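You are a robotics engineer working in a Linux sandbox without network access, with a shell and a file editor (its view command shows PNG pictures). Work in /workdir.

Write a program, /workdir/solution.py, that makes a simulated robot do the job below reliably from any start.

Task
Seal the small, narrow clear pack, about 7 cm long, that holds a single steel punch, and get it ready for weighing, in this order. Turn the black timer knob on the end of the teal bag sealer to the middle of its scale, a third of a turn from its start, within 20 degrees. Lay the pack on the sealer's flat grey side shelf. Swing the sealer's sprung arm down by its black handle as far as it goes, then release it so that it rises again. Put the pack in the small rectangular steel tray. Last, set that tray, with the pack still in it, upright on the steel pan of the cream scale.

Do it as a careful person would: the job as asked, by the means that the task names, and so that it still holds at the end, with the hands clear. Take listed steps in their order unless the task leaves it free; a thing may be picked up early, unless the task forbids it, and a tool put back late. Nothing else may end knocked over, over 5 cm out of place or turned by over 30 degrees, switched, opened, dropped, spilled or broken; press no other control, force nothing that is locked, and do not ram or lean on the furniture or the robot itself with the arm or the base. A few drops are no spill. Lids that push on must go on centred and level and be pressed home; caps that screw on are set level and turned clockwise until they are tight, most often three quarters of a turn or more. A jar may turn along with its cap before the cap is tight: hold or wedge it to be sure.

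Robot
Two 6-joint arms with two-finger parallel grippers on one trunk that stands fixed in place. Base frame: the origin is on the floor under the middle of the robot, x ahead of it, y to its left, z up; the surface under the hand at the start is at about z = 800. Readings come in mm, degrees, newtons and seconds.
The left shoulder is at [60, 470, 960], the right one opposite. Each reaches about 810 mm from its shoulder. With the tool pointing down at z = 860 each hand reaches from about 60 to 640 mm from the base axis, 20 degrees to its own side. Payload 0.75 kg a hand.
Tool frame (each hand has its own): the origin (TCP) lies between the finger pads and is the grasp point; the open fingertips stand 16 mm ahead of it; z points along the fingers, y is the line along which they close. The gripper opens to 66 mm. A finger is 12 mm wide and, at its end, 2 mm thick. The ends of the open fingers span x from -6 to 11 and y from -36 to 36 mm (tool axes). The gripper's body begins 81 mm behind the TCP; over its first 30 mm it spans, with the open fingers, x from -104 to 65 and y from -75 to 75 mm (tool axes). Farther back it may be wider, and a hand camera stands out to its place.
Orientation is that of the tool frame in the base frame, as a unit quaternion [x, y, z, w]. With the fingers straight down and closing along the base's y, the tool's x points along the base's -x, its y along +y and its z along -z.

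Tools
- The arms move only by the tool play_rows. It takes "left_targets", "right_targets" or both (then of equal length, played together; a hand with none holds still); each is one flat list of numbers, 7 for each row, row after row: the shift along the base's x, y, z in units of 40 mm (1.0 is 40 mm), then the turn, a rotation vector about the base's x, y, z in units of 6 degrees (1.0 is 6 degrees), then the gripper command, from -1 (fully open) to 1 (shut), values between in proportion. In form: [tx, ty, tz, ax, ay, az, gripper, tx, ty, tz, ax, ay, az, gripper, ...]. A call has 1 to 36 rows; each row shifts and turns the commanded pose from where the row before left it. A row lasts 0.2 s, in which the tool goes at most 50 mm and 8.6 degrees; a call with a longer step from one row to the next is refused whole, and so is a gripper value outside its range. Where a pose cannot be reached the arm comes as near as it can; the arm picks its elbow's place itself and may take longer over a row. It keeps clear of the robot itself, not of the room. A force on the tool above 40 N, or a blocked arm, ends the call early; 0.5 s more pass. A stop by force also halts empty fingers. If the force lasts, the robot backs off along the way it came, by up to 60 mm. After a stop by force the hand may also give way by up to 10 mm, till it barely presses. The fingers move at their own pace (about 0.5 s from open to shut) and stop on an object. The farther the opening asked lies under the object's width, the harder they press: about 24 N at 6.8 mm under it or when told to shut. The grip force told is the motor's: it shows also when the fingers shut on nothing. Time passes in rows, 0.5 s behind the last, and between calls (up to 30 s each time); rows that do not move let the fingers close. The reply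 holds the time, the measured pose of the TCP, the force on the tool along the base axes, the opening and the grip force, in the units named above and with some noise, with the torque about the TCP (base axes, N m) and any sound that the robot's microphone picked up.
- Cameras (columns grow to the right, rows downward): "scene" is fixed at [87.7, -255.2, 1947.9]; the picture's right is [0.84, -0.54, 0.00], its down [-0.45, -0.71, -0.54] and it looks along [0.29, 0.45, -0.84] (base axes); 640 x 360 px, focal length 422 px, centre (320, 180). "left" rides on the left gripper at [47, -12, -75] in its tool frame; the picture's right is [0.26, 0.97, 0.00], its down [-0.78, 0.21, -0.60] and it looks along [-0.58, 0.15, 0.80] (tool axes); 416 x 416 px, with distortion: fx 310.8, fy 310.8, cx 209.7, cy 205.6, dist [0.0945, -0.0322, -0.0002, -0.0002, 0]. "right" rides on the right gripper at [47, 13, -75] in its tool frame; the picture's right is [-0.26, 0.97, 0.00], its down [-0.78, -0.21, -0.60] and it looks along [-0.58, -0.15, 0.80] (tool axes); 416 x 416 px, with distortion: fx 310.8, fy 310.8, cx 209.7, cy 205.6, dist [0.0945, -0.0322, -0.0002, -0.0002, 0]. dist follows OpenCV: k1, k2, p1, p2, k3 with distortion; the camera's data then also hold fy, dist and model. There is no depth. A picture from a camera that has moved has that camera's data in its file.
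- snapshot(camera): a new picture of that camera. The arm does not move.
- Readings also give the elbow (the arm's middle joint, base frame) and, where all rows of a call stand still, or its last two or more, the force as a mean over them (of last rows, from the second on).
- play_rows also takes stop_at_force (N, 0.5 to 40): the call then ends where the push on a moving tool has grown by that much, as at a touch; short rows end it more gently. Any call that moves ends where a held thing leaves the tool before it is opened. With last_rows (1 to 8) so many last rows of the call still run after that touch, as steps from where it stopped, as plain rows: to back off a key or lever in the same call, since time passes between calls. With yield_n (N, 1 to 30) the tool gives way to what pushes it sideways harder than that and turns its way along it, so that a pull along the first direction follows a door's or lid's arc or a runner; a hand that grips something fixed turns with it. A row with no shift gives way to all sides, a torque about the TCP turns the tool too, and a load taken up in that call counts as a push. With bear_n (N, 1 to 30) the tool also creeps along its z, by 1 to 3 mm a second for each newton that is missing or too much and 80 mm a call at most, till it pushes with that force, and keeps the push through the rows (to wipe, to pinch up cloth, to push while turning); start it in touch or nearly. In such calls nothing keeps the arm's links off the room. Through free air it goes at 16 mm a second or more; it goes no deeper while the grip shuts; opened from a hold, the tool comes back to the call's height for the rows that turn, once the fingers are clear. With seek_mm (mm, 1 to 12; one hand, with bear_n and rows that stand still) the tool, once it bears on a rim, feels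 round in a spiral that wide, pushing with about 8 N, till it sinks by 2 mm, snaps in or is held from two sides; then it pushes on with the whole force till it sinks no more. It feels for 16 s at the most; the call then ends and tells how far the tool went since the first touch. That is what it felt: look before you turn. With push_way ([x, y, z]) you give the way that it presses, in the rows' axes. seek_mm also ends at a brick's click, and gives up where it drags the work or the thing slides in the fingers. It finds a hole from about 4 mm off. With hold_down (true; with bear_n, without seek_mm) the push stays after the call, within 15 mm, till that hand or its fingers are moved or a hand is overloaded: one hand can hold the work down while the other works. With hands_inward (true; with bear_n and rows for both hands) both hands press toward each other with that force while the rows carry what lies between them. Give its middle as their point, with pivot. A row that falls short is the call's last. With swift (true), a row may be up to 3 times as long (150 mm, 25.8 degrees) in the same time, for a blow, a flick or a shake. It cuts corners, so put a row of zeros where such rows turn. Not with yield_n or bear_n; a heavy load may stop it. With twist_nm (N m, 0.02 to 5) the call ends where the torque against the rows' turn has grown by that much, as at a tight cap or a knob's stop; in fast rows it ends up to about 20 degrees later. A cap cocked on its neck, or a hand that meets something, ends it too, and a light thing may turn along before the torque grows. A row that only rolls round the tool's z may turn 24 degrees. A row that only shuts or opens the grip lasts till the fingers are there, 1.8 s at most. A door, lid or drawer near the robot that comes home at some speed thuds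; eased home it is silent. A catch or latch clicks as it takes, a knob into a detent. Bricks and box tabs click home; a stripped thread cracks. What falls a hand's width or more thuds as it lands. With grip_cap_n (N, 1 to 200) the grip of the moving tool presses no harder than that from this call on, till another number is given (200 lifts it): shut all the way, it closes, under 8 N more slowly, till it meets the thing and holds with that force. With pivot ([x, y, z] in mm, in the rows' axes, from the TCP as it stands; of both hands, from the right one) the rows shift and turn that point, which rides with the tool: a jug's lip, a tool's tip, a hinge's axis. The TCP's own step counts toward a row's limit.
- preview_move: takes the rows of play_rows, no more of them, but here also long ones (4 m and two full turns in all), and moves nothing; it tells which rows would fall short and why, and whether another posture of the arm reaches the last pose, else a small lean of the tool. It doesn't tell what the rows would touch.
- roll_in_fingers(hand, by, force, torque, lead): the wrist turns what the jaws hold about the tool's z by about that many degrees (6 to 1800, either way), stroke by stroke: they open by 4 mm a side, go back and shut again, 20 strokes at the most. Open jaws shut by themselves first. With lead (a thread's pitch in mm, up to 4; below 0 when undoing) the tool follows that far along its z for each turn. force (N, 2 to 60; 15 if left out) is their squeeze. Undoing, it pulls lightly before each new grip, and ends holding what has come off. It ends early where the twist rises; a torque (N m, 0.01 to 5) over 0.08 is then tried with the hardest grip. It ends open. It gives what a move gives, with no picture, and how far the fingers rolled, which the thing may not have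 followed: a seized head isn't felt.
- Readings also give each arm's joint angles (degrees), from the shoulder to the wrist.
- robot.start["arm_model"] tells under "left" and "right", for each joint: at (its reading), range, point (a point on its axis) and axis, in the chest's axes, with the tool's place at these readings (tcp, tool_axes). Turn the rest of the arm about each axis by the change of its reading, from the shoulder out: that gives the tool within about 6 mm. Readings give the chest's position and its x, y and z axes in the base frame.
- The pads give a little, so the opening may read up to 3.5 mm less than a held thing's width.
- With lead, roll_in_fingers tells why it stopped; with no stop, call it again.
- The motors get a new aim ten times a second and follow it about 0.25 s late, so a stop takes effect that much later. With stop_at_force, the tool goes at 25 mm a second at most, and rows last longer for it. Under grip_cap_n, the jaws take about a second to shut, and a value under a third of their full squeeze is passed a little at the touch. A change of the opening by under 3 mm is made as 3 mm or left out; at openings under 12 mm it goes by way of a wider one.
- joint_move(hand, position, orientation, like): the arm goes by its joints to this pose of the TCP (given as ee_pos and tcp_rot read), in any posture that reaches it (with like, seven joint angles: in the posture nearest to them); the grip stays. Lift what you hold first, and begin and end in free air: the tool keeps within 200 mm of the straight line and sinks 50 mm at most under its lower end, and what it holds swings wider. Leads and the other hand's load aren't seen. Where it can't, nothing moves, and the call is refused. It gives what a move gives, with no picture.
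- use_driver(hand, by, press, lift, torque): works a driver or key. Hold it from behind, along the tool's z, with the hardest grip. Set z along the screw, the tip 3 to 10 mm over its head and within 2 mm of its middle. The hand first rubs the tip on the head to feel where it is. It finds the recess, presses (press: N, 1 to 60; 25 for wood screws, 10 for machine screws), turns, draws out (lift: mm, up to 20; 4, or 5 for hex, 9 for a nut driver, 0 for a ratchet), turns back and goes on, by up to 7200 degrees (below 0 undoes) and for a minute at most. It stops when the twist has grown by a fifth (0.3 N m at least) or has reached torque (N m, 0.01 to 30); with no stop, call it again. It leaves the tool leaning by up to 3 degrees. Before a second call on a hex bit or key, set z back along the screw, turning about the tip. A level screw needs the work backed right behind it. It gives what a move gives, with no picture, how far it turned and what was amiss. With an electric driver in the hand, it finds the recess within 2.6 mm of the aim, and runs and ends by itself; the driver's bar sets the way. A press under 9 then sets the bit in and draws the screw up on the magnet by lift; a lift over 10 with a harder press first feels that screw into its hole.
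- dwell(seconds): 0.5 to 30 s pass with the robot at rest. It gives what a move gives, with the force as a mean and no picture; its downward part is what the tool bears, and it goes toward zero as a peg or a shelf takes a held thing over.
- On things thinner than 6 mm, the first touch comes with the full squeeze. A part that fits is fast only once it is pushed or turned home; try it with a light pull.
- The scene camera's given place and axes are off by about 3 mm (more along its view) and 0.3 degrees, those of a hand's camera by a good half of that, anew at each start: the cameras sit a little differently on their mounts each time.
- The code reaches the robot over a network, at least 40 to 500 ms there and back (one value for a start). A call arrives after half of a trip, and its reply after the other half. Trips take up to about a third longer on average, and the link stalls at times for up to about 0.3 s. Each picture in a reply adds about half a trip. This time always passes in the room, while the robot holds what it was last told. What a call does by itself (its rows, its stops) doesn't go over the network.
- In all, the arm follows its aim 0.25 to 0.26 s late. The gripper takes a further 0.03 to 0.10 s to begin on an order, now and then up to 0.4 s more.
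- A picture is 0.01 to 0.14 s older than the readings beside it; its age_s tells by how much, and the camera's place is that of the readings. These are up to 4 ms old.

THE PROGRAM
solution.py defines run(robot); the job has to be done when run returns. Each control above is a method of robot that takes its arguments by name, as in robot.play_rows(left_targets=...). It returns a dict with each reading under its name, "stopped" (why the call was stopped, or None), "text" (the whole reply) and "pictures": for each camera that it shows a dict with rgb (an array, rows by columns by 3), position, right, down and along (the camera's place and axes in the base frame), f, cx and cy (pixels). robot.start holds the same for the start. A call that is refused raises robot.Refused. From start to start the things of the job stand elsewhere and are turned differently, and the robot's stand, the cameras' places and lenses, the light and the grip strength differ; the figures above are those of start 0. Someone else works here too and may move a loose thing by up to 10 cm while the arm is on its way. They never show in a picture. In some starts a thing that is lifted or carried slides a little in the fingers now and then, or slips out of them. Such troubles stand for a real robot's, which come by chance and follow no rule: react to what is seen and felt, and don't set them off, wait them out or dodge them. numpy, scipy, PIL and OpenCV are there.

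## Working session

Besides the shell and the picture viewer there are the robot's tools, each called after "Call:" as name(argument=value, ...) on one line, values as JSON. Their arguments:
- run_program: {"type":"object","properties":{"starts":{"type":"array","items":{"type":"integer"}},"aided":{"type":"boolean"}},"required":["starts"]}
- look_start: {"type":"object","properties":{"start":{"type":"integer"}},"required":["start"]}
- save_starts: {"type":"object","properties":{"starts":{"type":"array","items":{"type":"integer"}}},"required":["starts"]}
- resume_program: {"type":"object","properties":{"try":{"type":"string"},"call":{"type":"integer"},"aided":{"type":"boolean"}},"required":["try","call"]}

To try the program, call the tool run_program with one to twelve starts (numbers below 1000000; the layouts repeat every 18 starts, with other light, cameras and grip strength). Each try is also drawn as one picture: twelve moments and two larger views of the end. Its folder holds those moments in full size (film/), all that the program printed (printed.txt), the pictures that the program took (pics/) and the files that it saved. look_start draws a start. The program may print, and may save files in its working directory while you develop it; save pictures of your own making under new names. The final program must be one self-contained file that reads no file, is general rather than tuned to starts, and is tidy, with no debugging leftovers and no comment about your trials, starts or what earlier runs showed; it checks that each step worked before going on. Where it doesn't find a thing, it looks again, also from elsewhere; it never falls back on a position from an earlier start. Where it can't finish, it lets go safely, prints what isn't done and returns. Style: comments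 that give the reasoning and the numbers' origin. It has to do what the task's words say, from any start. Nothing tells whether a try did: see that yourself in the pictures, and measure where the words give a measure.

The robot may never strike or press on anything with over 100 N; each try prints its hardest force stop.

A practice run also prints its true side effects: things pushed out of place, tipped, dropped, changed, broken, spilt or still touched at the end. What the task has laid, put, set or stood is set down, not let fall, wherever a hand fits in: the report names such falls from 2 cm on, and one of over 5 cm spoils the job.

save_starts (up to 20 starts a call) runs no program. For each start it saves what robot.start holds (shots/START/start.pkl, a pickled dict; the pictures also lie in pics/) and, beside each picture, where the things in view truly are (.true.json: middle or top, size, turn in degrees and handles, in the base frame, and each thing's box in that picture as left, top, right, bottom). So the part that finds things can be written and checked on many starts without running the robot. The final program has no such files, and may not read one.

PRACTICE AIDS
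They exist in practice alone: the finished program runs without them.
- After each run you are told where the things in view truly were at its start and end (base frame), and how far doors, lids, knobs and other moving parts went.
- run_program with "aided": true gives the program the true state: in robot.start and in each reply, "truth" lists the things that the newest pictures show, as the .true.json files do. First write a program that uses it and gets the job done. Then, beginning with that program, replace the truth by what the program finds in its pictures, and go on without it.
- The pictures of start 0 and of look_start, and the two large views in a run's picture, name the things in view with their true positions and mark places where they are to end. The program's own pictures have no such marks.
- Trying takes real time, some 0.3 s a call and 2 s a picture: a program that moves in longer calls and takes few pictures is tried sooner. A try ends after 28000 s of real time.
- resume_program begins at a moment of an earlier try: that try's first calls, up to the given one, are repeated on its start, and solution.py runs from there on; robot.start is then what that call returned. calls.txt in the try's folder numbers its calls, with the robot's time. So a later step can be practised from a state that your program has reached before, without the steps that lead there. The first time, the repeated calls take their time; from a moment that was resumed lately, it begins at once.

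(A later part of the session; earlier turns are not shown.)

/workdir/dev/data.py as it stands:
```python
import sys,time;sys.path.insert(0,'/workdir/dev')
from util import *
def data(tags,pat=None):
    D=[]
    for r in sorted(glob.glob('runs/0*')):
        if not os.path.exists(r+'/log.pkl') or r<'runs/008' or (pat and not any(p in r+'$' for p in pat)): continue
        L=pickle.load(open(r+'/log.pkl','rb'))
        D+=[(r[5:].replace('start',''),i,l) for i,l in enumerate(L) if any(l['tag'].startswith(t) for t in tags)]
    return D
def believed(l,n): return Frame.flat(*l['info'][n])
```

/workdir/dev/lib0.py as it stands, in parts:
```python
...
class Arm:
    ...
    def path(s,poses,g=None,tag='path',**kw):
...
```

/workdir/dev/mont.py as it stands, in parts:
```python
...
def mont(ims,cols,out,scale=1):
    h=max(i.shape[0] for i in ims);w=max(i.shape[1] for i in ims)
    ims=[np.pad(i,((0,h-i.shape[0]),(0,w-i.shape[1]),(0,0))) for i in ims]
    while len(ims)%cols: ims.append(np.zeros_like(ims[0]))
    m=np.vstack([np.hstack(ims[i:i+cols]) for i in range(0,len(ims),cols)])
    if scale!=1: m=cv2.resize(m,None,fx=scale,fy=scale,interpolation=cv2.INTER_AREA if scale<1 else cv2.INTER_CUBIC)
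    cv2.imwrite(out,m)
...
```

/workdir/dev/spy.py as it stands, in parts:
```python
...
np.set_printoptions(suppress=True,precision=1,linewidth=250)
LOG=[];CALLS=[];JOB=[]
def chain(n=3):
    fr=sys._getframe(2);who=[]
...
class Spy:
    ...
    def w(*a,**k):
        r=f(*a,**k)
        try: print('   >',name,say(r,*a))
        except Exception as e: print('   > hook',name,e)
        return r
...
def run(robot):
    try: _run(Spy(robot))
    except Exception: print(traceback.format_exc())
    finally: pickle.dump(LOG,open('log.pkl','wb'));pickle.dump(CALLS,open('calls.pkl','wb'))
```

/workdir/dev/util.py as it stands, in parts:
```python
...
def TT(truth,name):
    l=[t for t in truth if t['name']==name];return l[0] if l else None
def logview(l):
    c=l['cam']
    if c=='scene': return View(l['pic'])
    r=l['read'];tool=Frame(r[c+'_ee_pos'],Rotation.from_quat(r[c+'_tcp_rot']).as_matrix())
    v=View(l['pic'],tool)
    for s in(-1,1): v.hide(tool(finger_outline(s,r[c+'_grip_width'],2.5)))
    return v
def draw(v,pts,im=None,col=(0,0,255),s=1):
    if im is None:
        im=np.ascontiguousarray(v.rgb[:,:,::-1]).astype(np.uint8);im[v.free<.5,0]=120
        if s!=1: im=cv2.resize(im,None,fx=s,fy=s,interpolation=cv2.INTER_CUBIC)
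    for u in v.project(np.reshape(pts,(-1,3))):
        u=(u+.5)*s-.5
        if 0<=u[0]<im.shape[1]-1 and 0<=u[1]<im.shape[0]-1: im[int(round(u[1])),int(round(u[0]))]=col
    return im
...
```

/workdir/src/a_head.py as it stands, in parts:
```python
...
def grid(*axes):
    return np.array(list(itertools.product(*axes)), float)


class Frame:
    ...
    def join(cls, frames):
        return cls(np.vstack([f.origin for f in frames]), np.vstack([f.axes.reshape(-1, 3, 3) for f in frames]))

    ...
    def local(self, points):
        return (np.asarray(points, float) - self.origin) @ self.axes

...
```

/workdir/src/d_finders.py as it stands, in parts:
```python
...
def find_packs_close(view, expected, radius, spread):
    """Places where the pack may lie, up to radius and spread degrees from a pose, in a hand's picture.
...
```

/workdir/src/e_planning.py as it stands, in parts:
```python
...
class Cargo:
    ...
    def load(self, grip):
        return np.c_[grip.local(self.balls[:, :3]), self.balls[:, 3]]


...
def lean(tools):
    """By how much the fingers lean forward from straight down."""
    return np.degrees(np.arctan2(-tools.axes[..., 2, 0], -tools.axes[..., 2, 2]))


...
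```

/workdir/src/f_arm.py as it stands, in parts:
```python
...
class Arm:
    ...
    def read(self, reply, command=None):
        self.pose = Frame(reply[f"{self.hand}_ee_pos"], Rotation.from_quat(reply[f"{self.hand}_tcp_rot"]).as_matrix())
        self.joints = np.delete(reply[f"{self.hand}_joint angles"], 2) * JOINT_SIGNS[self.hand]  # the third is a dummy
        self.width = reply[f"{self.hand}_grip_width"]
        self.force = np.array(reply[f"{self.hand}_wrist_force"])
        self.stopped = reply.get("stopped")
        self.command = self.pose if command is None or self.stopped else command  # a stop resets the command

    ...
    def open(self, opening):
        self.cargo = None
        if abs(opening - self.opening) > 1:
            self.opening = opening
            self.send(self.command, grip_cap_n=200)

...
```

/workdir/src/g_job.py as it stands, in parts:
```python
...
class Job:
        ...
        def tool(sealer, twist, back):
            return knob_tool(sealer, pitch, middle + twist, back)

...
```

Call:
run_program(starts=[14,22,27,19,34,20], aided=true)

```text
start 14: the program ran to its end; ended at 286 s after 194 calls; force stops 0; side effects: none; picture: runs/012_start14/film.png
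truly, at the start (base frame, mm): sealing time dial middle [321.0, 150.0, 833.0], turned to 0.0 degrees (shut 0.0, open 240.0); wrapped punch middle [308.0, -23.0, 808.0], turned -178.0 degrees; sealer tray top [510.0, 98.0, 875.0], turned -90.0 degrees; sealer arm middle [509.0, 150.0, 976.0], turned to -0.0 degrees (shut 0.0, open 22.0); parts tray top [419.0, -167.0, 804.0], turned -42.0 degrees; small parts tray middle [419.0, -167.0, 810.0], turned -42.0 degrees; scale pan top [604.0, -149.0, 870.0], turned 90.0 degrees
truly, at the end (base frame, mm): sealing time dial middle [321.0, 150.0, 833.0], turned to 122.2 degrees (shut 0.0, open 240.0); wrapped punch middle [608.0, -147.0, 886.0]; sealer tray top [510.0, 98.0, 875.0], turned -90.0 degrees; sealer arm middle [509.0, 150.0, 976.0], turned to -0.0 degrees (shut 0.0, open 22.0); parts tray top [616.0, -153.0, 874.0], turned 28.0 degrees; small parts tray middle [616.0, -153.0, 880.0], turned 28.0 degrees; scale pan top [604.0, -149.0, 870.0], turned 90.0 degrees
truly, parts that move: sealing time dial turns from 0 (shut) to 240 (open) degrees: 0 at the start, 0 to 122.2 on the way, 122.2 at the end; sealer arm turns from 0 (shut) to 22 (open) degrees: -0 at the start, -0 to 22 on the way, -0 at the end; tare key slides from 0 (shut) to 2 (open) mm: -0 at the start, -0 to -0 on the way, -0 at the end; scale's power key slides from 0 (shut) to 2 (open) mm: -0 at the start, -0 to -0 on the way, -0 at the end; degreaser spray trigger turns from 0 (shut) to 20 (open) degrees: -0 at the start, -0 to -0 on the way, -0 at the end
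] got [3.1 0.7 3.6] f [-25. -16.  -6.] w 2.4  
   MOVED wrapped punch [606.0, -140.0, 919.0] -> [605.0, -144.0, 899.0] None None
   MOVED small parts tray [617.0, -152.0, 913.0] -> [616.0, -156.0, 893.0] 27.0 7
182 271.8 r play lower<put [ 590.  -125.   911.7] cmd [ -3.3  -1.3 -23.6] got [ -1.2  -3.1 -20. ] f [5. 2. 4.] w 2.4  
   MOVED wrapped punch [605.0, -144.0, 899.0] -> [604.0, -142.0, 890.0] None None
   MOVED small parts tray [616.0, -156.0, 893.0] -> [615.0, -154.0, 884.0] 28.0 5
183 272.9 r play lower<put [ 589.  -122.5  902.2] cmd [ -1.9   2.9 -14.1] got [-1.   2.5 -9.5] f [-6. -5.  4.] w 2.4  
184 273.9 r play press_down<lower [ 588.7 -121.9  900.2] cmd [ 0.  0. -3.] got [-0.3  0.6 -2. ] f [1. 1. 7.] w 2.4  
185 274.8 r play press_down<lower [ 589.5 -121.6  898.2] cmd [ 0.  0. -3.] got [ 0.8  0.3 -2. ] f [-4. -2.  7.] w 2.7  
186 275.7 r play press_down<lower [ 590.2 -121.   897.2] cmd [ 0.  0. -3.] got [ 0.7  0.6 -1. ] f [4. 2. 9.] w 3.0  
187 276.6 r play lower<put [ 589.5 -121.1  896.7] cmd [0. 0. 7.] got [-0.7 -0.1 -0.5] f [-12.  -8.  -1.] w 3.0  
   > lower early 6.2
188 277.8 r play open<put [ 588.6 -120.4  896.6] cmd [0. 0. 0.] got [-0.9  0.7 -0.1] f [2. 2. 4.] w 19.8  
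189 279.7 r play reach<put [ 587.6 -120.6  945.3] cmd [-0.8 -0.1 78.6] got [-1.  -0.2 48.7] f [-1. -1. -8.] w 19.8  
   > put {'pack': '[ 626.2 -155.2  874. ] 20', 'tray': '[ 612. -152.  870.] -150'}
190 280.8 r play open<watch_tray [ 587.6 -120.6  949.6] cmd [0. 0. 0.] got [0.  0.  4.3] f [-3. -3. -8.] w 66.0  
191 282.2 r join go<watch_tray [ 548.5 -188.7  974.5] cmd [-2.2 -2.4 24.9] got [-39.1 -68.1  24.9] f [22. 12.  1.] w 66.0 [30. 33. 60.  0. 72. -0.] 
192 snap 25 right watch_tray<weigh<<lambda>
   > find_tray_close ('[ 620.2 -147.5  865.1] -151 tilt [-2.4 -3.2  0.3] sup 0.96', 'true [616.0, -153.0, 880.0] 28.0 tilt 0')
   > find_packs_close (['1.20 [ 633.7 -148.7  871.6] 35', '0.22 [ 599.3 -170.4  871.6] 25'], 'true [608.0, -147.0, 886.0] None tilt None')
193 285.8 r join go<park [ 305.4 -469.7 1156.1] cmd [-6.3 -1.8  4.8] got [-243.1 -281.   181.6] f [12.  1.  8.] w 66.0 [  0. -19.  91.  -0. 108.   0.] 
194 snap 26 scene views<survey<weigh
   > find_sealer [327.1 144.5 800. ] -0
   > find_scale [ 612. -152.  800.] 0
   > spot ('tray', ['[ 619.9 -156.3  870. ] 28', '[ 637.  -214.5  870. ] 0', '[ 670.4 -210.7  870. ] 16'], 'true [616.0, -153.0, 880.0] 28.0 tilt 0')
   > spot ('pack', ['[811.9 139.4 800. ] 7'], 'true [608.0, -147.0, 886.0] None tilt None')
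All done.

start 22: the program ran to its end; ended at 270 s after 205 calls; force stops 0; side effects: none; picture: runs/012_start22/film.png
truly, at the start (base frame, mm): sealing time dial middle [321.0, 200.0, 833.0], turned to 0.0 degrees (shut 0.0, open 240.0); wrapped punch middle [389.0, 2.0, 808.0], turned -85.0 degrees; sealer tray top [510.0, 148.0, 875.0], turned -90.0 degrees; sealer arm middle [509.0, 200.0, 976.0], turned to -0.0 degrees (shut 0.0, open 22.0); parts tray top [383.0, -112.0, 804.0], turned 106.0 degrees; small parts tray middle [383.0, -112.0, 810.0], turned 106.0 degrees; scale pan top [604.0, -99.0, 870.0], turned 90.0 degrees; bag sealer middle [530.0, 139.0, 857.0], turned -90.0 degrees
truly, at the end (base frame, mm): sealing time dial middle [321.0, 200.0, 833.0], turned to 117.9 degrees (shut 0.0, open 240.0); wrapped punch middle [601.0, -113.0, 890.0]; sealer tray top [510.0, 148.0, 875.0], turned -90.0 degrees; sealer arm middle [509.0, 200.0, 976.0], turned to -0.0 degrees (shut 0.0, open 22.0); parts tray top [601.0, -109.0, 874.0], turned 63.0 degrees; small parts tray middle [601.0, -109.0, 880.0], turned 63.0 degrees; scale pan top [604.0, -99.0, 870.0], turned 90.0 degrees
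truly, parts that move: sealing time dial turns from 0 (shut) to 240 (open) degrees: 0 at the start, 0 to 117.9 on the way, 117.9 at the end; sealer arm turns from 0 (shut) to 22 (open) degrees: -0 at the start, -0 to 22 on the way, -0 at the end; tare key slides from 0 (shut) to 2 (open) mm: -0 at the start, -0 to -0 on the way, -0 at the end; scale's power key slides from 0 (shut) to 2 (open) mm: -0 at the start, -0 to -0 on the way, -0 at the end
ne None
   MOVED small parts tray [601.0, -108.0, 917.0] -> [600.0, -109.0, 899.0] 62.0 2
192 256.2 r play lower<put [569.3 -89.9 914. ] cmd [ -3.4  -1.  -24.5] got [ -1.3  -0.9 -17.8] f [5. 3. 5.] w 2.4  
   MOVED wrapped punch [601.0, -112.0, 909.0] -> [600.0, -113.0, 894.0] None None
   MOVED small parts tray [600.0, -109.0, 899.0] -> [600.0, -109.0, 884.0] 62.0 2
193 257.4 r play lower<put [569.3 -90.3 899.2] cmd [  0.2   0.  -14.3] got [  0.   -0.4 -14.8] f [5. 4. 6.] w 2.4  
194 258.2 r play press_down<lower [569.9 -90.2 897.2] cmd [ 0.  0. -3.] got [ 0.6  0.1 -2. ] f [-1. -0.  6.] w 2.4  
195 259.0 r play press_down<lower [570.1 -89.6 896.5] cmd [ 0.  0. -3.] got [ 0.2  0.6 -0.7] f [5. 4. 6.] w 2.4  
196 259.8 r play press_down<lower [570.8 -88.9 895. ] cmd [ 0.  0. -3.] got [ 0.7  0.7 -1.5] f [5. 4. 7.] w 2.4  
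197 260.6 r play press_down<lower [571.  -89.1 893.6] cmd [ 0.  0. -3.] got [ 0.2 -0.2 -1.4] f [6. 4. 9.] w 2.4  
198 261.4 r play lower<put [570.2 -89.5 893.7] cmd [0.  0.  9.4] got [-0.8 -0.4  0.1] f [-15.  -9.  -2.] w 2.4  
   > lower early 2.7
199 262.4 r play open<put [569.6 -90.  893.5] cmd [0. 0. 0.] got [-0.6 -0.5 -0.2] f [-15.  -9.  -0.] w 20.4  
200 264.2 r play reach<put [569.8 -90.9 940.6] cmd [ 0.2 -1.6 76. ] got [ 0.2 -0.9 47.1] f [-2. -2. -9.] w 20.4  
   > put {'pack': '[ 605.2 -101.3  874. ] 65', 'tray': '[ 604. -104.  870.] 60'}
201 265.4 r play open<watch_tray [570.9 -90.9 946. ] cmd [0. 0. 0.] got [1.1 0.  5.4] f [26. 17.  1.] w 66.0  
202 266.6 r join go<watch_tray [ 563.1 -176.1  949.5] cmd [-0.9 -2.8 28.9] got [ -7.8 -85.2   3.5] f [28. 15.  2.] w 66.0 [ 28.  40.  52.   8.  75. -34.] 
203 snap 23 right watch_tray<weigh<<lambda>
   > find_tray_close ('[ 605.7 -106.8  869.4] 60 tilt [ 0.3 -1.   0.3] sup 0.98', 'true [601.0, -109.0, 880.0] 63.0 tilt 0')
   > find_packs_close (['0.85 [608.9 -98.2 874.5] 60', '0.21 [ 590.5 -136.1  874.5] 65'], 'true [601.0, -113.0, 890.0] None tilt None')
204 269.9 r join go<park [ 306.  -470.5 1155.5] cmd [-6.9 -1.   5.4] got [-257.1 -294.4  206. ] f [12.  1.  9.] w 66.0 [ -0. -19.  91.  -0. 108.  -0.] 
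205 snap 24 scene views<survey<weigh
   > find_sealer [320.5 199.7 800. ] -0
   > find_scale [ 604. -104.  800.] 0
   > spot ('tray', ['[ 597.4 -111.9  870. ] 64', '[ 655.  -144.6  870. ] 84'], 'true [601.0, -109.0, 880.0] 63.0 tilt 0')
   > spot ('pack', ['[795.5 195.6 800. ] 172', '[579.3 361.2 800. ] 82', '[405.4 394.  800. ] 75'], 'true [601.0, -113.0, 890.0] None tilt None')
All done.

start 27: the program ran to its end; ended at 300 s after 187 calls; force stops 0; side effects: none; picture: runs/012_start27/film.png
truly, at the start (base frame, mm): sealing time dial middle [371.0, 400.0, 833.0], turned to 0.0 degrees (shut 0.0, open 240.0); wrapped punch middle [452.0, 123.0, 808.0], turned -7.0 degrees; sealer tray top [560.0, 348.0, 875.0], turned -90.0 degrees; sealer arm middle [559.0, 400.0, 976.0], turned to -0.0 degrees (shut 0.0, open 22.0); parts tray top [377.0, -31.0, 804.0], turned -69.0 degrees; small parts tray middle [377.0, -31.0, 810.0], turned -69.0 degrees; scale pan top [654.0, 101.0, 870.0], turned 90.0 degrees; inspection stamp middle [450.0, -700.0, 835.0], turned -90.0 degrees
truly, at the end (base frame, mm): wrapped punch middle [643.0, 109.0, 892.0]; sealer tray top [560.0, 348.0, 875.0], turned -90.0 degrees; sealer arm middle [559.0, 400.0, 976.0], turned to -0.0 degrees (shut 0.0, open 22.0); parts tray top [647.0, 106.0, 874.0], turned -45.0 degrees; small parts tray middle [647.0, 106.0, 880.0], turned -45.0 degrees; scale pan top [654.0, 101.0, 870.0], turned 90.0 degrees; bag sealer middle [580.0, 338.0, 857.0], turned -90.0 degrees; inspection stamp middle [450.0, -700.0, 835.0], turned -90.0 degrees
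truly, parts that move: sealing time dial turns from 0 (shut) to 240 (open) degrees: 0 at the start, 0 to 119 on the way, 119 at the end; sealer arm turns from 0 (shut) to 22 (open) degrees: -0 at the start, -0 to 22 on the way, -0 at the end; scale's power key slides from 0 (shut) to 2 (open) mm: -0 at the start, -0 to -0 on the way, -0 at the end; tare key slides from 0 (shut) to 2 (open) mm: -0 at the start, -0 to -0 on the way, -0 at the end
pped punch [647.0, 110.0, 927.0] -> [646.0, 110.0, 909.0] None None
   MOVED small parts tray [647.0, 107.0, 915.0] -> [646.0, 107.0, 897.0] -46.0 6
174 282.7 l play lower<put [612.   80.7 913.4] cmd [ -3.    0.5 -24.2] got [ -1.2   0.  -17.5] f [ 7. -4.  6.] w 2.3  
   MOVED wrapped punch [646.0, 110.0, 909.0] -> [646.0, 110.0, 896.0] None None
   MOVED small parts tray [646.0, 107.0, 897.0] -> [647.0, 107.0, 884.0] -46.0 6
175 284.0 l play lower<put [612.2  80.4 900.1] cmd [  0.3  -0.7 -13.2] got [  0.2  -0.3 -13.3] f [ 6. -3.  6.] w 2.3  
176 285.1 l play press_down<lower [612.8  79.9 898.9] cmd [ 0.  0. -3.] got [ 0.6 -0.5 -1.2] f [ 8. -5.  7.] w 2.3  
177 286.1 l play press_down<lower [612.9  79.4 897.4] cmd [ 0.  0. -3.] got [ 0.1 -0.5 -1.5] f [ 9. -5.  8.] w 2.3  
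178 287.1 l play press_down<lower [612.8  78.8 894.9] cmd [ 0.  0. -3.] got [-0.1 -0.6 -2.5] f [12. -8.  9.] w 2.3  
179 288.2 l play press_down<lower [613.2  78.6 894.5] cmd [ 0.  0. -3.] got [ 0.4 -0.2 -0.4] f [10. -6.  9.] w 2.7  
180 289.3 l play lower<put [612.3  79.4 893.7] cmd [0.  0.  9.4] got [-0.9  0.8 -0.8] f [-9.  6. -1.] w 2.7  
   > lower early 4.0
181 290.6 l play open<put [611.5  79.1 892.7] cmd [0. 0. 0.] got [-0.8 -0.3 -1. ] f [10. -7.  4.] w 19.9  
182 292.6 l play reach<put [610.5  80.  939. ] cmd [ 0.   1.1 77.2] got [-1.   0.9 46.3] f [-3.  2. -9.] w 19.9  
   > put {'pack': '[650.  104.1 874. ] -45', 'tray': '[641.4 102.6 870. ] 135'}
183 293.9 l play open<watch_tray [611.1  80.8 944.3] cmd [0. 0. 0.] got [0.6 0.8 5.3] f [-8.  4. -8.] w 65.9  
184 295.4 l join go<watch_tray [577.  141.6 965.5] cmd [-2.1  2.8 29.4] got [-34.1  60.8  21.2] f [ 26. -16.   2.] w 65.9 [ 30.  38.  55.   7.  63. -17.] 
185 snap 23 left watch_tray<weigh<<lambda>
   > find_tray_close ('[642.5 103.  870.1] 136 tilt [ 2.4 -2.9 -0. ] sup 0.97', 'true [647.0, 106.0, 880.0] -45.0 tilt 0')
   > find_packs_close (['1.28 [656.6 103.7 876.2] -54', '0.24 [627.9 135.7 876.2] -44'], 'true [643.0, 109.0, 892.0] None tilt None')
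186 299.5 l join go<park [ 305.8  469.9 1156.1] cmd [-6.7  1.6  4.8] got [-271.2  328.3  190.6] f [14. -0. 10.] w 65.9 [  0. -18.  91.  -0. 108.   0.] 
187 snap 24 scene views<survey<weigh
   > find_sealer [364.6 396.8 800. ] -0
   > find_scale [652.  92. 800.] 0
   > spot ('tray', ['[638.2  99.8 870. ] 132', '[247.5 -32.5 800. ] 0'], 'true [647.0, 106.0, 880.0] -45.0 tilt 0')
   > spot ('pack', ['[ 307.1 -326.5  800. ] 112'], 'true [643.0, 109.0, 892.0] None tilt None')
All done.

start 19: the program ran to its end; ended at 269 s after 187 calls; force stops 0; side effects: none; picture: runs/012_start19/film.png
truly, at the start (base frame, mm): sealing time dial middle [371.0, 200.0, 833.0], turned to 0.0 degrees (shut 0.0, open 240.0); wrapped punch middle [464.0, -20.0, 808.0], turned 3.0 degrees; sealer tray top [560.0, 148.0, 875.0], turned -90.0 degrees; sealer arm middle [559.0, 200.0, 976.0], turned to -0.0 degrees (shut 0.0, open 22.0); parts tray top [409.0, -144.0, 804.0], turned -48.0 degrees; small parts tray middle [409.0, -144.0, 810.0], turned -48.0 degrees; scale pan top [654.0, -99.0, 870.0], turned 90.0 degrees
truly, at the end (base frame, mm): sealing time dial middle [371.0, 200.0, 833.0], turned to 118.5 degrees (shut 0.0, open 240.0); wrapped punch middle [636.0, -104.0, 891.0]; sealer tray top [560.0, 148.0, 875.0], turned -90.0 degrees; sealer arm middle [559.0, 200.0, 976.0], turned to -0.0 degrees (shut 0.0, open 22.0); parts tray top [652.0, -93.0, 874.0], turned 44.0 degrees; small parts tray middle [652.0, -93.0, 880.0], turned 44.0 degrees; scale pan top [654.0, -99.0, 870.0], turned 90.0 degrees
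truly, parts that move: sealing time dial turns from 0 (shut) to 240 (open) degrees: 0 at the start, 0 to 118.5 on the way, 118.5 at the end; sealer arm turns from 0 (shut) to 22 (open) degrees: -0 at the start, -0 to 22 on the way, -0 at the end; scale's power key slides from 0 (shut) to 2 (open) mm: -0 at the start, -0 to -0 on the way, -0 at the end; tare key slides from 0 (shut) to 2 (open) mm: -0 at the start, -0 to -0 on the way, -0 at the end
7 927.8] cmd [-0.   2.6 32. ] got [-0.3  1.7  2.3] f [-2. -2. -9.] w 2.6  
   MOVED wrapped punch [638.0, -105.0, 923.0] -> [638.0, -105.0, 906.0] None None
   MOVED small parts tray [650.0, -92.0, 910.0] -> [650.0, -92.0, 894.0] 43.0 5
174 253.0 r play lower<put [621.7 -77.3 911.2] cmd [ -0.8  -3.2 -52.8] got [  0.    0.4 -16.6] f [4. 3. 4.] w 2.6  
   MOVED wrapped punch [638.0, -105.0, 906.0] -> [638.0, -106.0, 894.0] None None
   MOVED small parts tray [650.0, -92.0, 894.0] -> [651.0, -92.0, 882.0] 44.0 2
175 254.2 r play lower<put [622.7 -78.2 898.7] cmd [  0.8  -0.7 -14. ] got [  1.   -0.9 -12.5] f [7. 4. 4.] w 2.6  
176 255.0 r play press_down<lower [623.1 -78.5 897. ] cmd [ 0.  0. -3.] got [ 0.4 -0.3 -1.7] f [6. 2. 5.] w 2.6  
177 255.9 r play press_down<lower [623.3 -78.5 896.7] cmd [ 0.  0. -3.] got [ 0.2  0.  -0.3] f [0. 0. 6.] w 2.6  
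178 256.8 r play press_down<lower [624.5 -78.  895. ] cmd [ 0.  0. -3.] got [ 1.2  0.5 -1.7] f [8. 5. 9.] w 2.6  
179 257.7 r play press_down<lower [624.7 -77.8 895.1] cmd [ 0.  0. -3.] got [0.2 0.2 0.1] f [2. 3. 8.] w 2.6  
180 258.6 r play lower<put [624.  -78.5 895.2] cmd [ 0.   0.  11.4] got [-0.7 -0.7  0.1] f [-10.  -6.   0.] w 2.6  
   > lower early 5.0
181 260.1 r play open<put [623.8 -78.9 895.4] cmd [0. 0. 0.] got [-0.2 -0.4  0.2] f [-9. -5. -2.] w 19.5  
182 261.9 r play reach<put [623.4 -80.6 944.4] cmd [ 1.3 -1.3 79.5] got [-0.4 -1.7 49. ] f [-1. -0. -8.] w 19.5  
   > put {'pack': '[ 646.  -111.2  874. ] 45', 'tray': '[ 652. -100.  870.] -135'}
183 263.1 r play open<watch_tray [624.3 -81.5 948. ] cmd [0. 0. 0.] got [ 0.9 -0.9  3.6] f [-2. -2. -7.] w 66.0  
184 264.6 r join go<watch_tray [ 586.5 -139.8  965.4] cmd [-0.7 -2.6 30.6] got [-37.8 -58.3  17.4] f [24. 14.  2.] w 66.0 [ 30.  40.  50.   7.  65. -18.] 
185 snap 24 right watch_tray<weigh<<lambda>
   > find_tray_close ('[647.6 -90.5 869. ] -133 tilt [ 0.2 -1.6 -0.5] sup 0.98', 'true [652.0, -93.0, 880.0] 44.0 tilt 0')
   > find_packs_close (['1.19 [ 648.2 -101.4  875. ] 41'], 'true [636.0, -104.0, 891.0] None tilt None')
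186 268.2 r join go<park [ 304.5 -470.3 1155.9] cmd [-5.4 -1.2  5. ] got [-282.  -330.5  190.5] f [11.  0.  7.] w 66.0 [ -0. -19.  91.   0. 108.  -0.] 
187 snap 25 scene views<survey<weigh
   > find_sealer [369.9 202.1 800. ] 0
   > find_scale [ 652. -100.  800.] 0
   > spot ('tray', ['[646.9 -91.1 870. ] 44'], 'true [652.0, -93.0, 880.0] 44.0 tilt 0')
   > spot ('pack', [], 'true [636.0, -104.0, 891.0] None tilt None')
All done.

start 34: the program ran to its end; ended at 271 s after 202 calls; force stops 0; side effects: none; picture: runs/012_start34/film.png
truly, at the start (base frame, mm): sealing time dial middle [321.0, 250.0, 833.0], turned to 0.0 degrees (shut 0.0, open 240.0); wrapped punch middle [454.0, 18.0, 808.0], turned -100.0 degrees; sealer tray top [510.0, 198.0, 875.0], turned -90.0 degrees; sealer arm middle [509.0, 250.0, 976.0], turned to -0.0 degrees (shut 0.0, open 22.0); parts tray top [314.0, -92.0, 804.0], turned -14.0 degrees; small parts tray middle [314.0, -92.0, 810.0], turned -14.0 degrees; scale pan top [604.0, -49.0, 870.0], turned 90.0 degrees; bag sealer middle [530.0, 189.0, 857.0], turned -90.0 degrees
truly, at the end (base frame, mm): sealing time dial middle [321.0, 250.0, 833.0], turned to 125.9 degrees (shut 0.0, open 240.0); wrapped punch middle [620.0, -64.0, 890.0]; sealer tray top [510.0, 198.0, 875.0], turned -90.0 degrees; sealer arm middle [509.0, 250.0, 976.0], turned to -0.0 degrees (shut 0.0, open 22.0); parts tray top [622.0, -58.0, 874.0], turned -113.0 degrees; small parts tray middle [622.0, -58.0, 880.0], turned -113.0 degrees; scale pan top [604.0, -49.0, 870.0], turned 90.0 degrees; bag sealer middle [530.0, 189.0, 857.0], turned -90.0 degrees
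truly, parts that move: sealing time dial turns from 0 (shut) to 240 (open) degrees: 0 at the start, 0 to 125.9 on the way, 125.9 at the end; sealer arm turns from 0 (shut) to 22 (open) degrees: -0 at the start, -0 to 22 on the way, -0 at the end; tare key slides from 0 (shut) to 2 (open) mm: -0 at the start, -0 to -0 on the way, -0 at the end; scale's power key slides from 0 (shut) to 2 (open) mm: -0 at the start, -0 to -0 on the way, -0 at the end
4. 4.] w 2.3  
187 255.5 r play press_down<lower [572.4 -46.  893.6] cmd [ 0.  0. -3.] got [ 0.5  0.4 -2.5] f [4. 4. 4.] w 2.3  
188 256.3 r play press_down<lower [572.2 -46.7 890.7] cmd [ 0.  0. -3.] got [-0.2 -0.7 -2.9] f [6. 4. 4.] w 2.3  
189 257.1 r play press_down<lower [572.4 -46.6 887.6] cmd [ 0.  0. -3.] got [ 0.2  0.1 -3.1] f [2. 1. 4.] w 2.3  
190 257.9 r play press_down<lower [572.4 -45.9 886. ] cmd [ 0.  0. -3.] got [ 0.   0.7 -1.6] f [7. 5. 6.] w 2.3  
191 258.7 r play press_down<lower [572.8 -45.7 885.6] cmd [ 0.  0. -3.] got [ 0.4  0.2 -0.4] f [7. 5. 7.] w 2.3  
192 259.5 r play press_down<lower [573.  -45.6 885.2] cmd [ 0.  0. -3.] got [ 0.2  0.1 -0.4] f [5. 2. 6.] w 2.3  
193 260.3 r play press_down<lower [573.6 -45.  883.2] cmd [ 0.  0. -3.] got [ 0.6  0.6 -2. ] f [4. 3. 8.] w 2.3  
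194 261.1 r play press_down<lower [574.  -44.9 882.8] cmd [ 0.  0. -3.] got [ 0.4  0.1 -0.4] f [6. 3. 8.] w 2.3  
195 261.9 r play lower<put [573.5 -45.8 882.7] cmd [ 0.   0.  11.8] got [-0.5 -0.9 -0.1] f [-14.  -8.  -0.] w 2.5  
   > lower early -7.3
196 262.9 r play open<put [571.8 -47.1 881.5] cmd [0. 0. 0.] got [-1.7 -1.3 -1.2] f [-14.  -8.   0.] w 20.4  
197 264.7 r play reach<put [571.7 -47.4 930.5] cmd [-0.4 -0.8 77.3] got [-0.1 -0.3 49. ] f [-3. -1. -9.] w 20.4  
   > put {'pack': '[618.6 -50.9 874. ] 66', 'tray': '[608.3 -52.7 870. ] 71'}
198 266.0 r play open<watch_tray [572.6 -47.5 934.9] cmd [0. 0. 0.] got [ 0.9 -0.1  4.4] f [10.  7. -4.] w 66.0  
199 267.2 r join go<watch_tray [ 561.9 -129.7  959. ] cmd [-0.7 -2.4 29.7] got [-10.7 -82.2  24.1] f [20. 11. -0.] w 66.0 [ 29.  41.  50.  17.  71. -46.] 
200 snap 28 right watch_tray<weigh<<lambda>
   > find_tray_close ('[617.  -52.5 855. ] 68 tilt [-6.8 -2.1  0.5] sup 0.98', 'true [622.0, -58.0, 880.0] -113.0 tilt 0')
   > find_packs_close (['0.87 [622.4 -64.  852.6] 44', '0.29 [616.5 -94.9 852.6] 94'], 'true [620.0, -64.0, 890.0] None tilt None')
201 270.7 r join go<park [ 305.2 -470.1 1156.7] cmd [-6.1 -1.4  4.2] got [-256.7 -340.4  197.7] f [12.  2.  9.] w 66.0 [  0. -19.  91.  -0. 108.   0.] 
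202 snap 29 scene views<survey<weigh
   > find_sealer [325.4 251.7 800. ] -1
   > find_scale [608.3 -52.7 800. ] -4
   > spot ('tray', ['[624.6 -59.3 870. ] 68', '[657.  -67.9 870. ] 84', '[611.5 -91.7 870. ] 68'], 'true [622.0, -58.0, 880.0] -113.0 tilt 0')
   > spot ('pack', ['[558.1  81.1 875. ] 0', '[561.3 361.1 800. ] 22', '[452.8 382.9 800. ] 150'], 'true [620.0, -64.0, 890.0] None tilt None')
All done.

start 20: the program ran to its end; ended at 264 s after 195 calls; force stops 0; side effects: none; picture: runs/012_start20/film.png
truly, at the start (base frame, mm): wrapped punch middle [402.0, -23.0, 808.0], turned -119.0 degrees; sealer tray top [560.0, 148.0, 875.0], turned -90.0 degrees; sealer arm middle [559.0, 200.0, 976.0], turned to -0.0 degrees (shut 0.0, open 22.0); parts tray top [342.0, -176.0, 804.0], turned -83.0 degrees; small parts tray middle [342.0, -176.0, 810.0], turned -83.0 degrees; scale pan top [654.0, -99.0, 870.0], turned 90.0 degrees
truly, at the end (base frame, mm): wrapped punch middle [650.0, -109.0, 890.0]; sealer tray top [560.0, 148.0, 875.0], turned -90.0 degrees; sealer arm middle [559.0, 200.0, 976.0], turned to -0.0 degrees (shut 0.0, open 22.0); parts tray top [658.0, -99.0, 874.0], turned 45.0 degrees; small parts tray middle [658.0, -99.0, 880.0], turned 45.0 degrees; scale pan top [654.0, -99.0, 870.0], turned 90.0 degrees
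truly, parts that move: sealer arm turns from 0 (shut) to 22 (open) degrees: -0 at the start, -0 to 22 on the way, -0 at the end; sealing time dial turns from 0 (shut) to 240 (open) degrees: 0 at the start, 0 to 117.4 on the way, 117.4 at the end; tare key slides from 0 (shut) to 2 (open) mm: -0 at the start, -0 to -0 on the way, -0 at the end; scale's power key slides from 0 (shut) to 2 (open) mm: -0 at the start, -0 to -0 on the way, -0 at the end
nch [651.0, -109.0, 923.0] -> [652.0, -109.0, 906.0] None None
   MOVED small parts tray [657.0, -98.0, 913.0] -> [657.0, -98.0, 896.0] 45.0 3
182 250.1 r play lower<put [625.3 -82.7 910.6] cmd [ -0.6  -1.  -21.4] got [  0.2  -0.3 -17.5] f [2. 2. 4.] w 2.4  
   MOVED wrapped punch [652.0, -109.0, 906.0] -> [651.0, -109.0, 894.0] None None
   MOVED small parts tray [657.0, -98.0, 896.0] -> [657.0, -99.0, 883.0] 44.0 3
183 251.1 r play lower<put [625.3 -83.3 898.7] cmd [ -0.3   0.5 -13.2] got [  0.   -0.6 -11.9] f [2. 2. 4.] w 2.4  
184 251.9 r play press_down<lower [625.8 -83.1 897.7] cmd [ 0.  0. -3.] got [ 0.5  0.2 -1. ] f [2. 1. 4.] w 2.4  
185 252.7 r play press_down<lower [626.1 -82.9 894.9] cmd [ 0.  0. -3.] got [ 0.3  0.2 -2.8] f [6. 4. 5.] w 2.4  
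186 253.5 r play press_down<lower [626.4 -82.8 894.4] cmd [ 0.  0. -3.] got [ 0.3  0.1 -0.5] f [6. 4. 7.] w 2.4  
187 254.2 r play press_down<lower [626.3 -82.7 893.6] cmd [ 0.  0. -3.] got [-0.1  0.1 -0.8] f [4. 3. 8.] w 2.4  
188 255.0 r play lower<put [626.2 -83.4 894.3] cmd [0.  0.  9.9] got [-0.1 -0.7  0.7] f [-16. -10.  -1.] w 2.4  
   > lower early 3.5
189 256.8 r play open<put [625.5 -83.6 894.7] cmd [0. 0. 0.] got [-0.7 -0.2  0.4] f [-16. -10.  -2.] w 20.4  
190 258.6 r play reach<put [624.8 -84.  942.1] cmd [-1.4 -1.1 80.1] got [-0.7 -0.4 47.4] f [ 2.  1. -8.] w 20.4  
   > put {'pack': '[ 657.7 -118.2  874. ] 45', 'tray': '[ 656. -104.  870.] -135'}
191 259.6 r play open<watch_tray [624.5 -83.4 943. ] cmd [0. 0. 0.] got [-0.3  0.6  0.9] f [ 5.  4. -5.] w 66.0  
192 260.9 r join go<watch_tray [ 590.6 -144.2  963.3] cmd [-1.  -1.9 32.8] got [-33.9 -60.8  20.3] f [16. 10. -2.] w 66.0 [ 29.  41.  49.   7.  66. -18.] 
193 snap 25 right watch_tray<weigh<<lambda>
   > find_tray_close ('[ 656.7 -100.4  866.3] -133 tilt [ 2.4 -0.4 -0.5] sup 0.95', 'true [658.0, -99.0, 880.0] 45.0 tilt 0')
   > find_packs_close (['1.04 [ 659.3 -109.6  872.7] 52'], 'true [650.0, -109.0, 890.0] None tilt None')
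194 264.2 r join go<park [ 305.3 -470.1 1155.5] cmd [-6.2 -1.4  5.4] got [-285.3 -325.9  192.2] f [12.  0.  7.] w 66.0 [  0. -19.  91.  -0. 108.  -0.] 
195 snap 26 scene views<survey<weigh
   > find_sealer [373.1 200.  800. ] -0
   > find_scale [ 656. -100.  800.] 0
   > spot ('tray', ['[ 659.5 -100.1  870. ] 44'], 'true [658.0, -99.0, 880.0] 45.0 tilt 0')
   > spot ('pack', ['[ 314.  -200.2  800. ] 68', '[ 313.3 -226.6  800. ] 112', '[596.3 352.9 800. ] 172'], 'true [650.0, -109.0, 890.0] None tilt None')
All done.
```

```bash
cd /workdir; python3 - <<'EOF'
s=open('dev/spy.py').read()
if 'spy.txt' not in s:
    s=s.replace("LOG=[];CALLS=[];JOB=[]\n","LOG=[];CALLS=[];JOB=[];OUT=[]\nimport builtins,io\ndef print(*a):\n    b=io.StringIO();builtins.print(*a,file=b);t=b.getvalue();OUT.append(t)\n    if not(t[0].isdigit() or t[0]==' '): builtins.print(t[:1500],end='')\n")
    s=s.replace("finally: pickle.dump(LOG","finally: open('spy.txt','w').write(''.join(OUT));pickle.dump(LOG")
    open('dev/spy.py','w').write(s)
EOF
cat > dev/digest.py <<'EOF'
import sys,glob,re,os
for pat in sys.argv[1:]:
  for r in sorted(glob.glob(f'runs/{pat}*')):
    f=r+'/spy.txt' if os.path.exists(r+'/spy.txt') else r+'/printed.txt'
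    L=open(f).read().split('\n');o=[];last=''
    for i,l in enumerate(L):
        if l[:1].isdigit(): last=l
        if l and not l[0].isdigit() and l[0]!=' ': o.append('\n  !!'+last.split()[0]+' '+l[:110]+'\n  ' if not l.startswith('All') else 'OK')
        elif '> find_dial' in l: o.append('d'+re.search(r'sup (\S+)',l)[1][1:])
        elif '> find_punch_end' in l: m=re.search(r'\[(.*?),(.*?)\].*\(([\d.-]+)\)',l);o.append(f'pe({float(m[1]):.0f},{float(m[2]):.0f},{m[3]})')
        elif '> lower early' in l: o.append('e%.0f'%float(l.split()[-1]))
        elif '> seek' in l: w=l.split();o.append(f'[{w[2][0]}{w[3][0]} c{w[5]} l{w[7]}/{w[9]}'+(f' r{w[11]}' if w[11] not in('0','-0') else '')+(' STOP' if 'STOP' in l else '')+']')
        elif '> find_tray_close' in l: m=re.search(r'sup ([\d.]+)',l);o.append('T'+(m[1][1:] if m else '-'))
        elif '> find_packs_close' in l: o.append('P'+'/'.join(re.findall(r"'(\d\.\d\d) ",l)))
        elif '> tray_has_moved' in l: o.append('moved='+l.split()[2].strip('(,'))
        elif '> find_handle' in l: o.append('h'+l.split('find_handle')[1].replace(' ',''))
        elif 'MOVED' in l and not re.search(r'w (\d|1\d|2\d|3[01])\.\d',L[min(k for k in range(i,len(L)) if L[k][:1].isdigit() or k==len(L)-1)]): o.append('\n  '+last.split()[0]+l+'\n  ')
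    print(r[5:],' '.join(o))
EOF
python3 dev/digest.py 012
```

```text
012_start14 d.99 d.99 d.96 d.99 d.96 d.96 d.99 P1.08/0.26 [pr c1.3 l30/30] e1 pe(-8,12,0.37) e1 pe(2,-0,0.38) e1 P1.21/0.62 h[-0.19.50.] P1.27/0.73 [pr c0.5 l30/30] P1.22/0.67 [pr c0.5 l35/35] T.99 P0.32/0.14 P1.13/0.63 [pr c0.4 l35/35] e3 pe(-8,16,0.61) e3 pe(-2,1,0.59) T- T.83 moved=np.False_ e6 T.97 P1.46/0.38 [tr c0.1 l25/25] T.96 P1.47/0.37 [tr c0.1 l25/25] e6 e6 T.96 P1.20/0.22 OK
012_start19 d.97 d.96 d.90 d.96 d.97 d.94 d.97 P0.99/0.52 [pr c4.7 l35/50] e7 pe(-20,-4,0.62) e7 pe(0,-0,0.61) e1 P1.16/0.56 h[0.2.50.] P1.37/0.66 [pl c1.5 l40/40] P1.33/0.63 [pl c1.4 l40/40] T.99 P0.12 P1.30/0.64 [pl c1.5 l40/40] e6 pe(-18,-8,0.33) T- T.80 moved=np.False_ e4 T.99 P1.25/0.12 [tr c0.8 l40/40] T.98 P1.25/0.14 [tr c0.5 l40/40] e-1 e5 T.98 P1.19 OK
012_start20 d.98 d.96 d.93 d.95 d.94 d.95 d.94 P1.30/0.54 [pl c2.2 l30/30] e0 pe(-8,-12,0.7) e0 pe(2,-2,0.72) e3 P1.40/0.68 h[-0.10.0.] P1.31/0.55 [pl c2.2 l40/40] P1.31/0.53 [pl c2.2 l40/40] T.97 P0.19 P1.42/0.48 [pl c1.6 l35/35] e5 pe(-14,-8,0.68) e5 pe(-2,0,0.63) T- T.88 moved=np.False_ e-3 T.96 P0.96 [tr c0.6 l40/40] T.99 P1.08/0.18 [tr c0.5 l40/40] e2 e4 T.95 P1.04 OK
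012_start22 d.98 d.97 d.97 d.95 d.97 d.99 d.95 T- P1.33/0.20 [pl c2.5 l30/30] e2 pe(-8,-5,0.68) e2 pe(0,-2,0.68) e2 e0 P1.39/0.73 h[-0.-1.50.] P1.36/0.70 [pl c0.6 l30/30] P1.36/0.67 [pl c0.6 l30/30] T.99 P0.08/0.02 P1.37/0.68 [pl c0.6 l30/30] e0 pe(-6,-10,0.5) T.87 moved=np.False_ e4 T.98 P0.71/0.02 [tr c0.2 l30/30] T.97 P0.72/0.17 [tr c0.2 l30/30] e1 e3 T.98 P0.85/0.21 OK
012_start27 d.99 d.99 d.92 d.98 d.99 d.94 d.00 P1.32/0.15 [pl c0.2 l15/15] e-2 pe(-4,-0,0.45) e2 P1.34/0.49 h[-0.9.50.] P1.38/0.39 [pl c0.1 l15/15] P1.36/0.51 [pl c0.1 l15/15] T.95 P0.00 P1.37/0.48 [pl c0.1 l15/15] e2 pe(-9,2,0.51) e2 pe(0,-1,0.58) T.89 moved=np.False_ e0 T.99 P1.42/0.16 [tl c1.3 l40/40] T.97 P1.35/0.21 [tl c1.2 l35/35] e2 e4 T.97 P1.28/0.24 OK
012_start34 d.95 d.94 d.93 d.97 d.96 d.94 d.97 d.91 d.94 d.97 P1.29/0.62 [pl c2.2 l20/20 r10] e5 pe(-15,-8,0.27) e5 P1.50/0.53 h[-0.-1.0.] P1.43/0.54 [pl c0.8 l30/30] P1.49/0.66 [pl c0.5 l30/30] T.99 P0.01 P1.51/0.66 [pl c0.5 l30/30] e6 pe(-18,-8,0.37) e6 pe(-3,-1,0.59) T- T- moved=False e8 T.92 P1.26 [tr c0.5 l40/40] T.98 P1.31 [tr c0.5 l40/40] e-9 e-7 T.98 P0.87/0.29 OK
```

```bash
cd /workdir; for s in 14 19 20 22 27 34; do echo == $s; grep -A3 "snap.*seek_room\|snap.*tray_has_moved" runs/012_start$s/printed.txt | grep "find_tray_close" | cut -c1-150;  grep -B2 "> seek tray" runs/012_start$s/printed.txt | head -2 | sed 's/.*true/  true/'; done
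```

```text
== 14
   > find_tray_close ('[ 426.  -164.8  796.8] 141 tilt [-2.2 -1.7  0.1] sup 0.99', 'true [419.0, -167.0, 810.0] -42.0 tilt 0')
   > find_tray_close (None, 'true [419.0, -167.0, 810.0] -42.0 tilt 0')
   > find_tray_close ('[ 425.4 -152.5  804.8] 139 tilt [-5.  -1.7 -0.7] sup 0.83', 'true [419.0, -167.0, 810.0] -42.0 tilt 0')
  true [421.0, -165.0, 810.0] -42.0 tilt 0')
  true [420.0, -168.0, 821.0] None tilt None')
== 19
   > find_tray_close ('[ 408.2 -146.1  799.6] 130 tilt [ 1.  -2.  -0.5] sup 0.99', 'true [409.0, -144.0, 810.0] -48.0 tilt 0')
   > find_tray_close (None, 'true [409.0, -144.0, 810.0] -48.0 tilt 0')
   > find_tray_close ('[ 426.5 -159.6  771. ] 141 tilt [ 8.   2.8 -0.8] sup 0.80', 'true [409.0, -144.0, 810.0] -48.0 tilt 0')
  true [412.0, -141.0, 810.0] -49.0 tilt 0')
  true [402.0, -126.0, 821.0] None tilt None')
== 20
   > find_tray_close ('[ 338.1 -156.8  784.7] 97 tilt [-4.3 -2.1  0.5] sup 0.97', 'true [342.0, -176.0, 810.0] -83.0 tilt 0')
   > find_tray_close (None, 'true [342.0, -176.0, 810.0] -83.0 tilt 0')
   > find_tray_close ('[ 341.2 -171.2  788.1] 100 tilt [-0.1  2.1 -0.8] sup 0.88', 'true [342.0, -176.0, 810.0] -83.0 tilt 0')
  true [346.0, -176.0, 810.0] -84.0 tilt 0')
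  true [341.0, -166.0, 820.0] None tilt None')
== 22
   > find_tray_close ('[ 381.  -112.2  802.6] 104 tilt [-1.1  1.4 -0.3] sup 0.99', 'true [383.0, -112.0, 810.0] 106.0 tilt 0')
   > find_tray_close ('[ 380.4 -102.3  781.9] 104 tilt [-10.8  -0.9   0.7] sup 0.87', 'true [383.0, -112.0, 810.0] 106.0 tilt 0')
  true [383.0, -113.0, 810.0] 106.0 tilt 0')
  true [384.0, -116.0, 820.0] None tilt None')
== 27
   > find_tray_close ('[373.7 -35.5 798.2] 111 tilt [-0.2 -3.9  0.1] sup 0.95', 'true [377.0, -31.0, 810.0] -69.0 tilt 0')
   > find_tray_close ('[371.  -35.8 803.3] 111 tilt [ 0.6 -3.3 -0. ] sup 0.89', 'true [377.0, -31.0, 810.0] -69.0 tilt 0')
  true [382.0, -29.0, 810.0] -69.0 tilt 0')
  true [382.0, -27.0, 822.0] None tilt None')
== 34
   > find_tray_close ('[ 299.5 -107.4  801.9] 162 tilt [-1.5 -4.2  0.4] sup 0.99', 'true [314.0, -92.0, 810.0] -14.0 tilt 0')
   > find_tray_close (None, 'true [314.0, -92.0, 810.0] -14.0 tilt 0')
   > find_tray_close (None, 'true [314.0, -92.0, 810.0] -14.0 tilt 0')
  true [313.0, -99.0, 810.0] -14.0 tilt 0')
  true [318.0, -97.0, 820.0] None tilt None')
```

```bash
cd /workdir; cat > dev/t.py <<'EOF'
import sys;sys.path.insert(0,'/workdir/dev')
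from data import *
ims=[]
for r in sorted(glob.glob('runs/012*')):
    L=pickle.load(open(r+'/log.pkl','rb'))
    for i,l in enumerate(L[:-1]):
        if l['tag']=='watch_pack' and L[i+1]['tag']=='punch_offset':
            v=logview(l);e=believed(l,'pack');rt,p=find_packs_close(v,e,50,40)[0]
            t=TT(l['truth'],'wrapped punch')
            ray=v.eye.origin-p.origin
            print(r[5:],i,'%.2f'%rt,p.origin,'true',t['centre'],'tool',v.tool.local(p.origin),'elev %.0f'%np.degrees(np.arctan2(ray[2],np.hypot(*ray[:2]))),'lean %.0f'%lean(v.tool))
            im=draw(v,p(np.vstack([grid(np.arange(-29,30),(-6,6),(7,)),grid((-29,29),np.arange(-6,7),(7,))])))
            ims+=[lab(im[:,:,::-1],f'{r[5:]} {i}'),lab(L[i+1]['pic']['rgb'],'down')]
ims=[cv2.resize(np.asarray(i),None,fx=.75,fy=.75,interpolation=cv2.INTER_AREA) for i in ims]
mont(ims,6,'pics/p0.png')
EOF
python3 dev/t.py
```

```text
012_start14 9 1.08 [309.6  -6.6 800. ] true [308.0, -23.0, 808.0] tool [-35.2  -1.7  84.4] elev 58 lean 5
012_start14 18 1.13 [485.3  38.7 875. ] true [467.0, 27.0, 892.0] tool [ -1.2 -18.3 102.6] elev 49 lean 25
012_start19 9 0.99 [470.9 -12.8 800. ] true [464.0, -20.0, 808.0] tool [-11.8 -21.8 107.5] elev 46 lean 25
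012_start19 18 1.30 [531.1 108.7 875. ] true [521.0, 101.0, 892.0] tool [ -3.2  19.1 101.5] elev 48 lean 25
012_start20 9 1.30 [407.6 -14.2 800. ] true [402.0, -23.0, 808.0] tool [-18.3  12.   84.1] elev 61 lean 5
012_start20 18 1.42 [522.3 121.  875. ] true [520.0, 107.0, 891.0] tool [-17.5 -15.8 104. ] elev 45 lean 25
012_start22 9 1.33 [391.5   0.3 800. ] true [389.0, 2.0, 808.0] tool [-30.2   5.6  82.1] elev 58 lean 5
012_start22 18 1.37 [469.1 111.3 875. ] true [472.0, 109.0, 890.0] tool [-18.   -0.4 102.2] elev 45 lean 25
012_start27 9 1.32 [451.  110.2 800. ] true [452.0, 123.0, 808.0] tool [-18.2   3.   84. ] elev 62 lean 5
012_start27 17 1.37 [555.4 305.  875. ] true [547.0, 296.0, 890.0] tool [-19.4  -2.3  83. ] elev 62 lean 5
012_start34 12 1.29 [456.    5.6 800. ] true [454.0, 18.0, 808.0] tool [-22.5  -4.7 106.3] elev 54 lean 15
012_start34 20 1.51 [484.6 163.4 875. ] true [483.0, 167.0, 890.0] tool [-35.7  -0.   81.7] elev 57 lean 5
```

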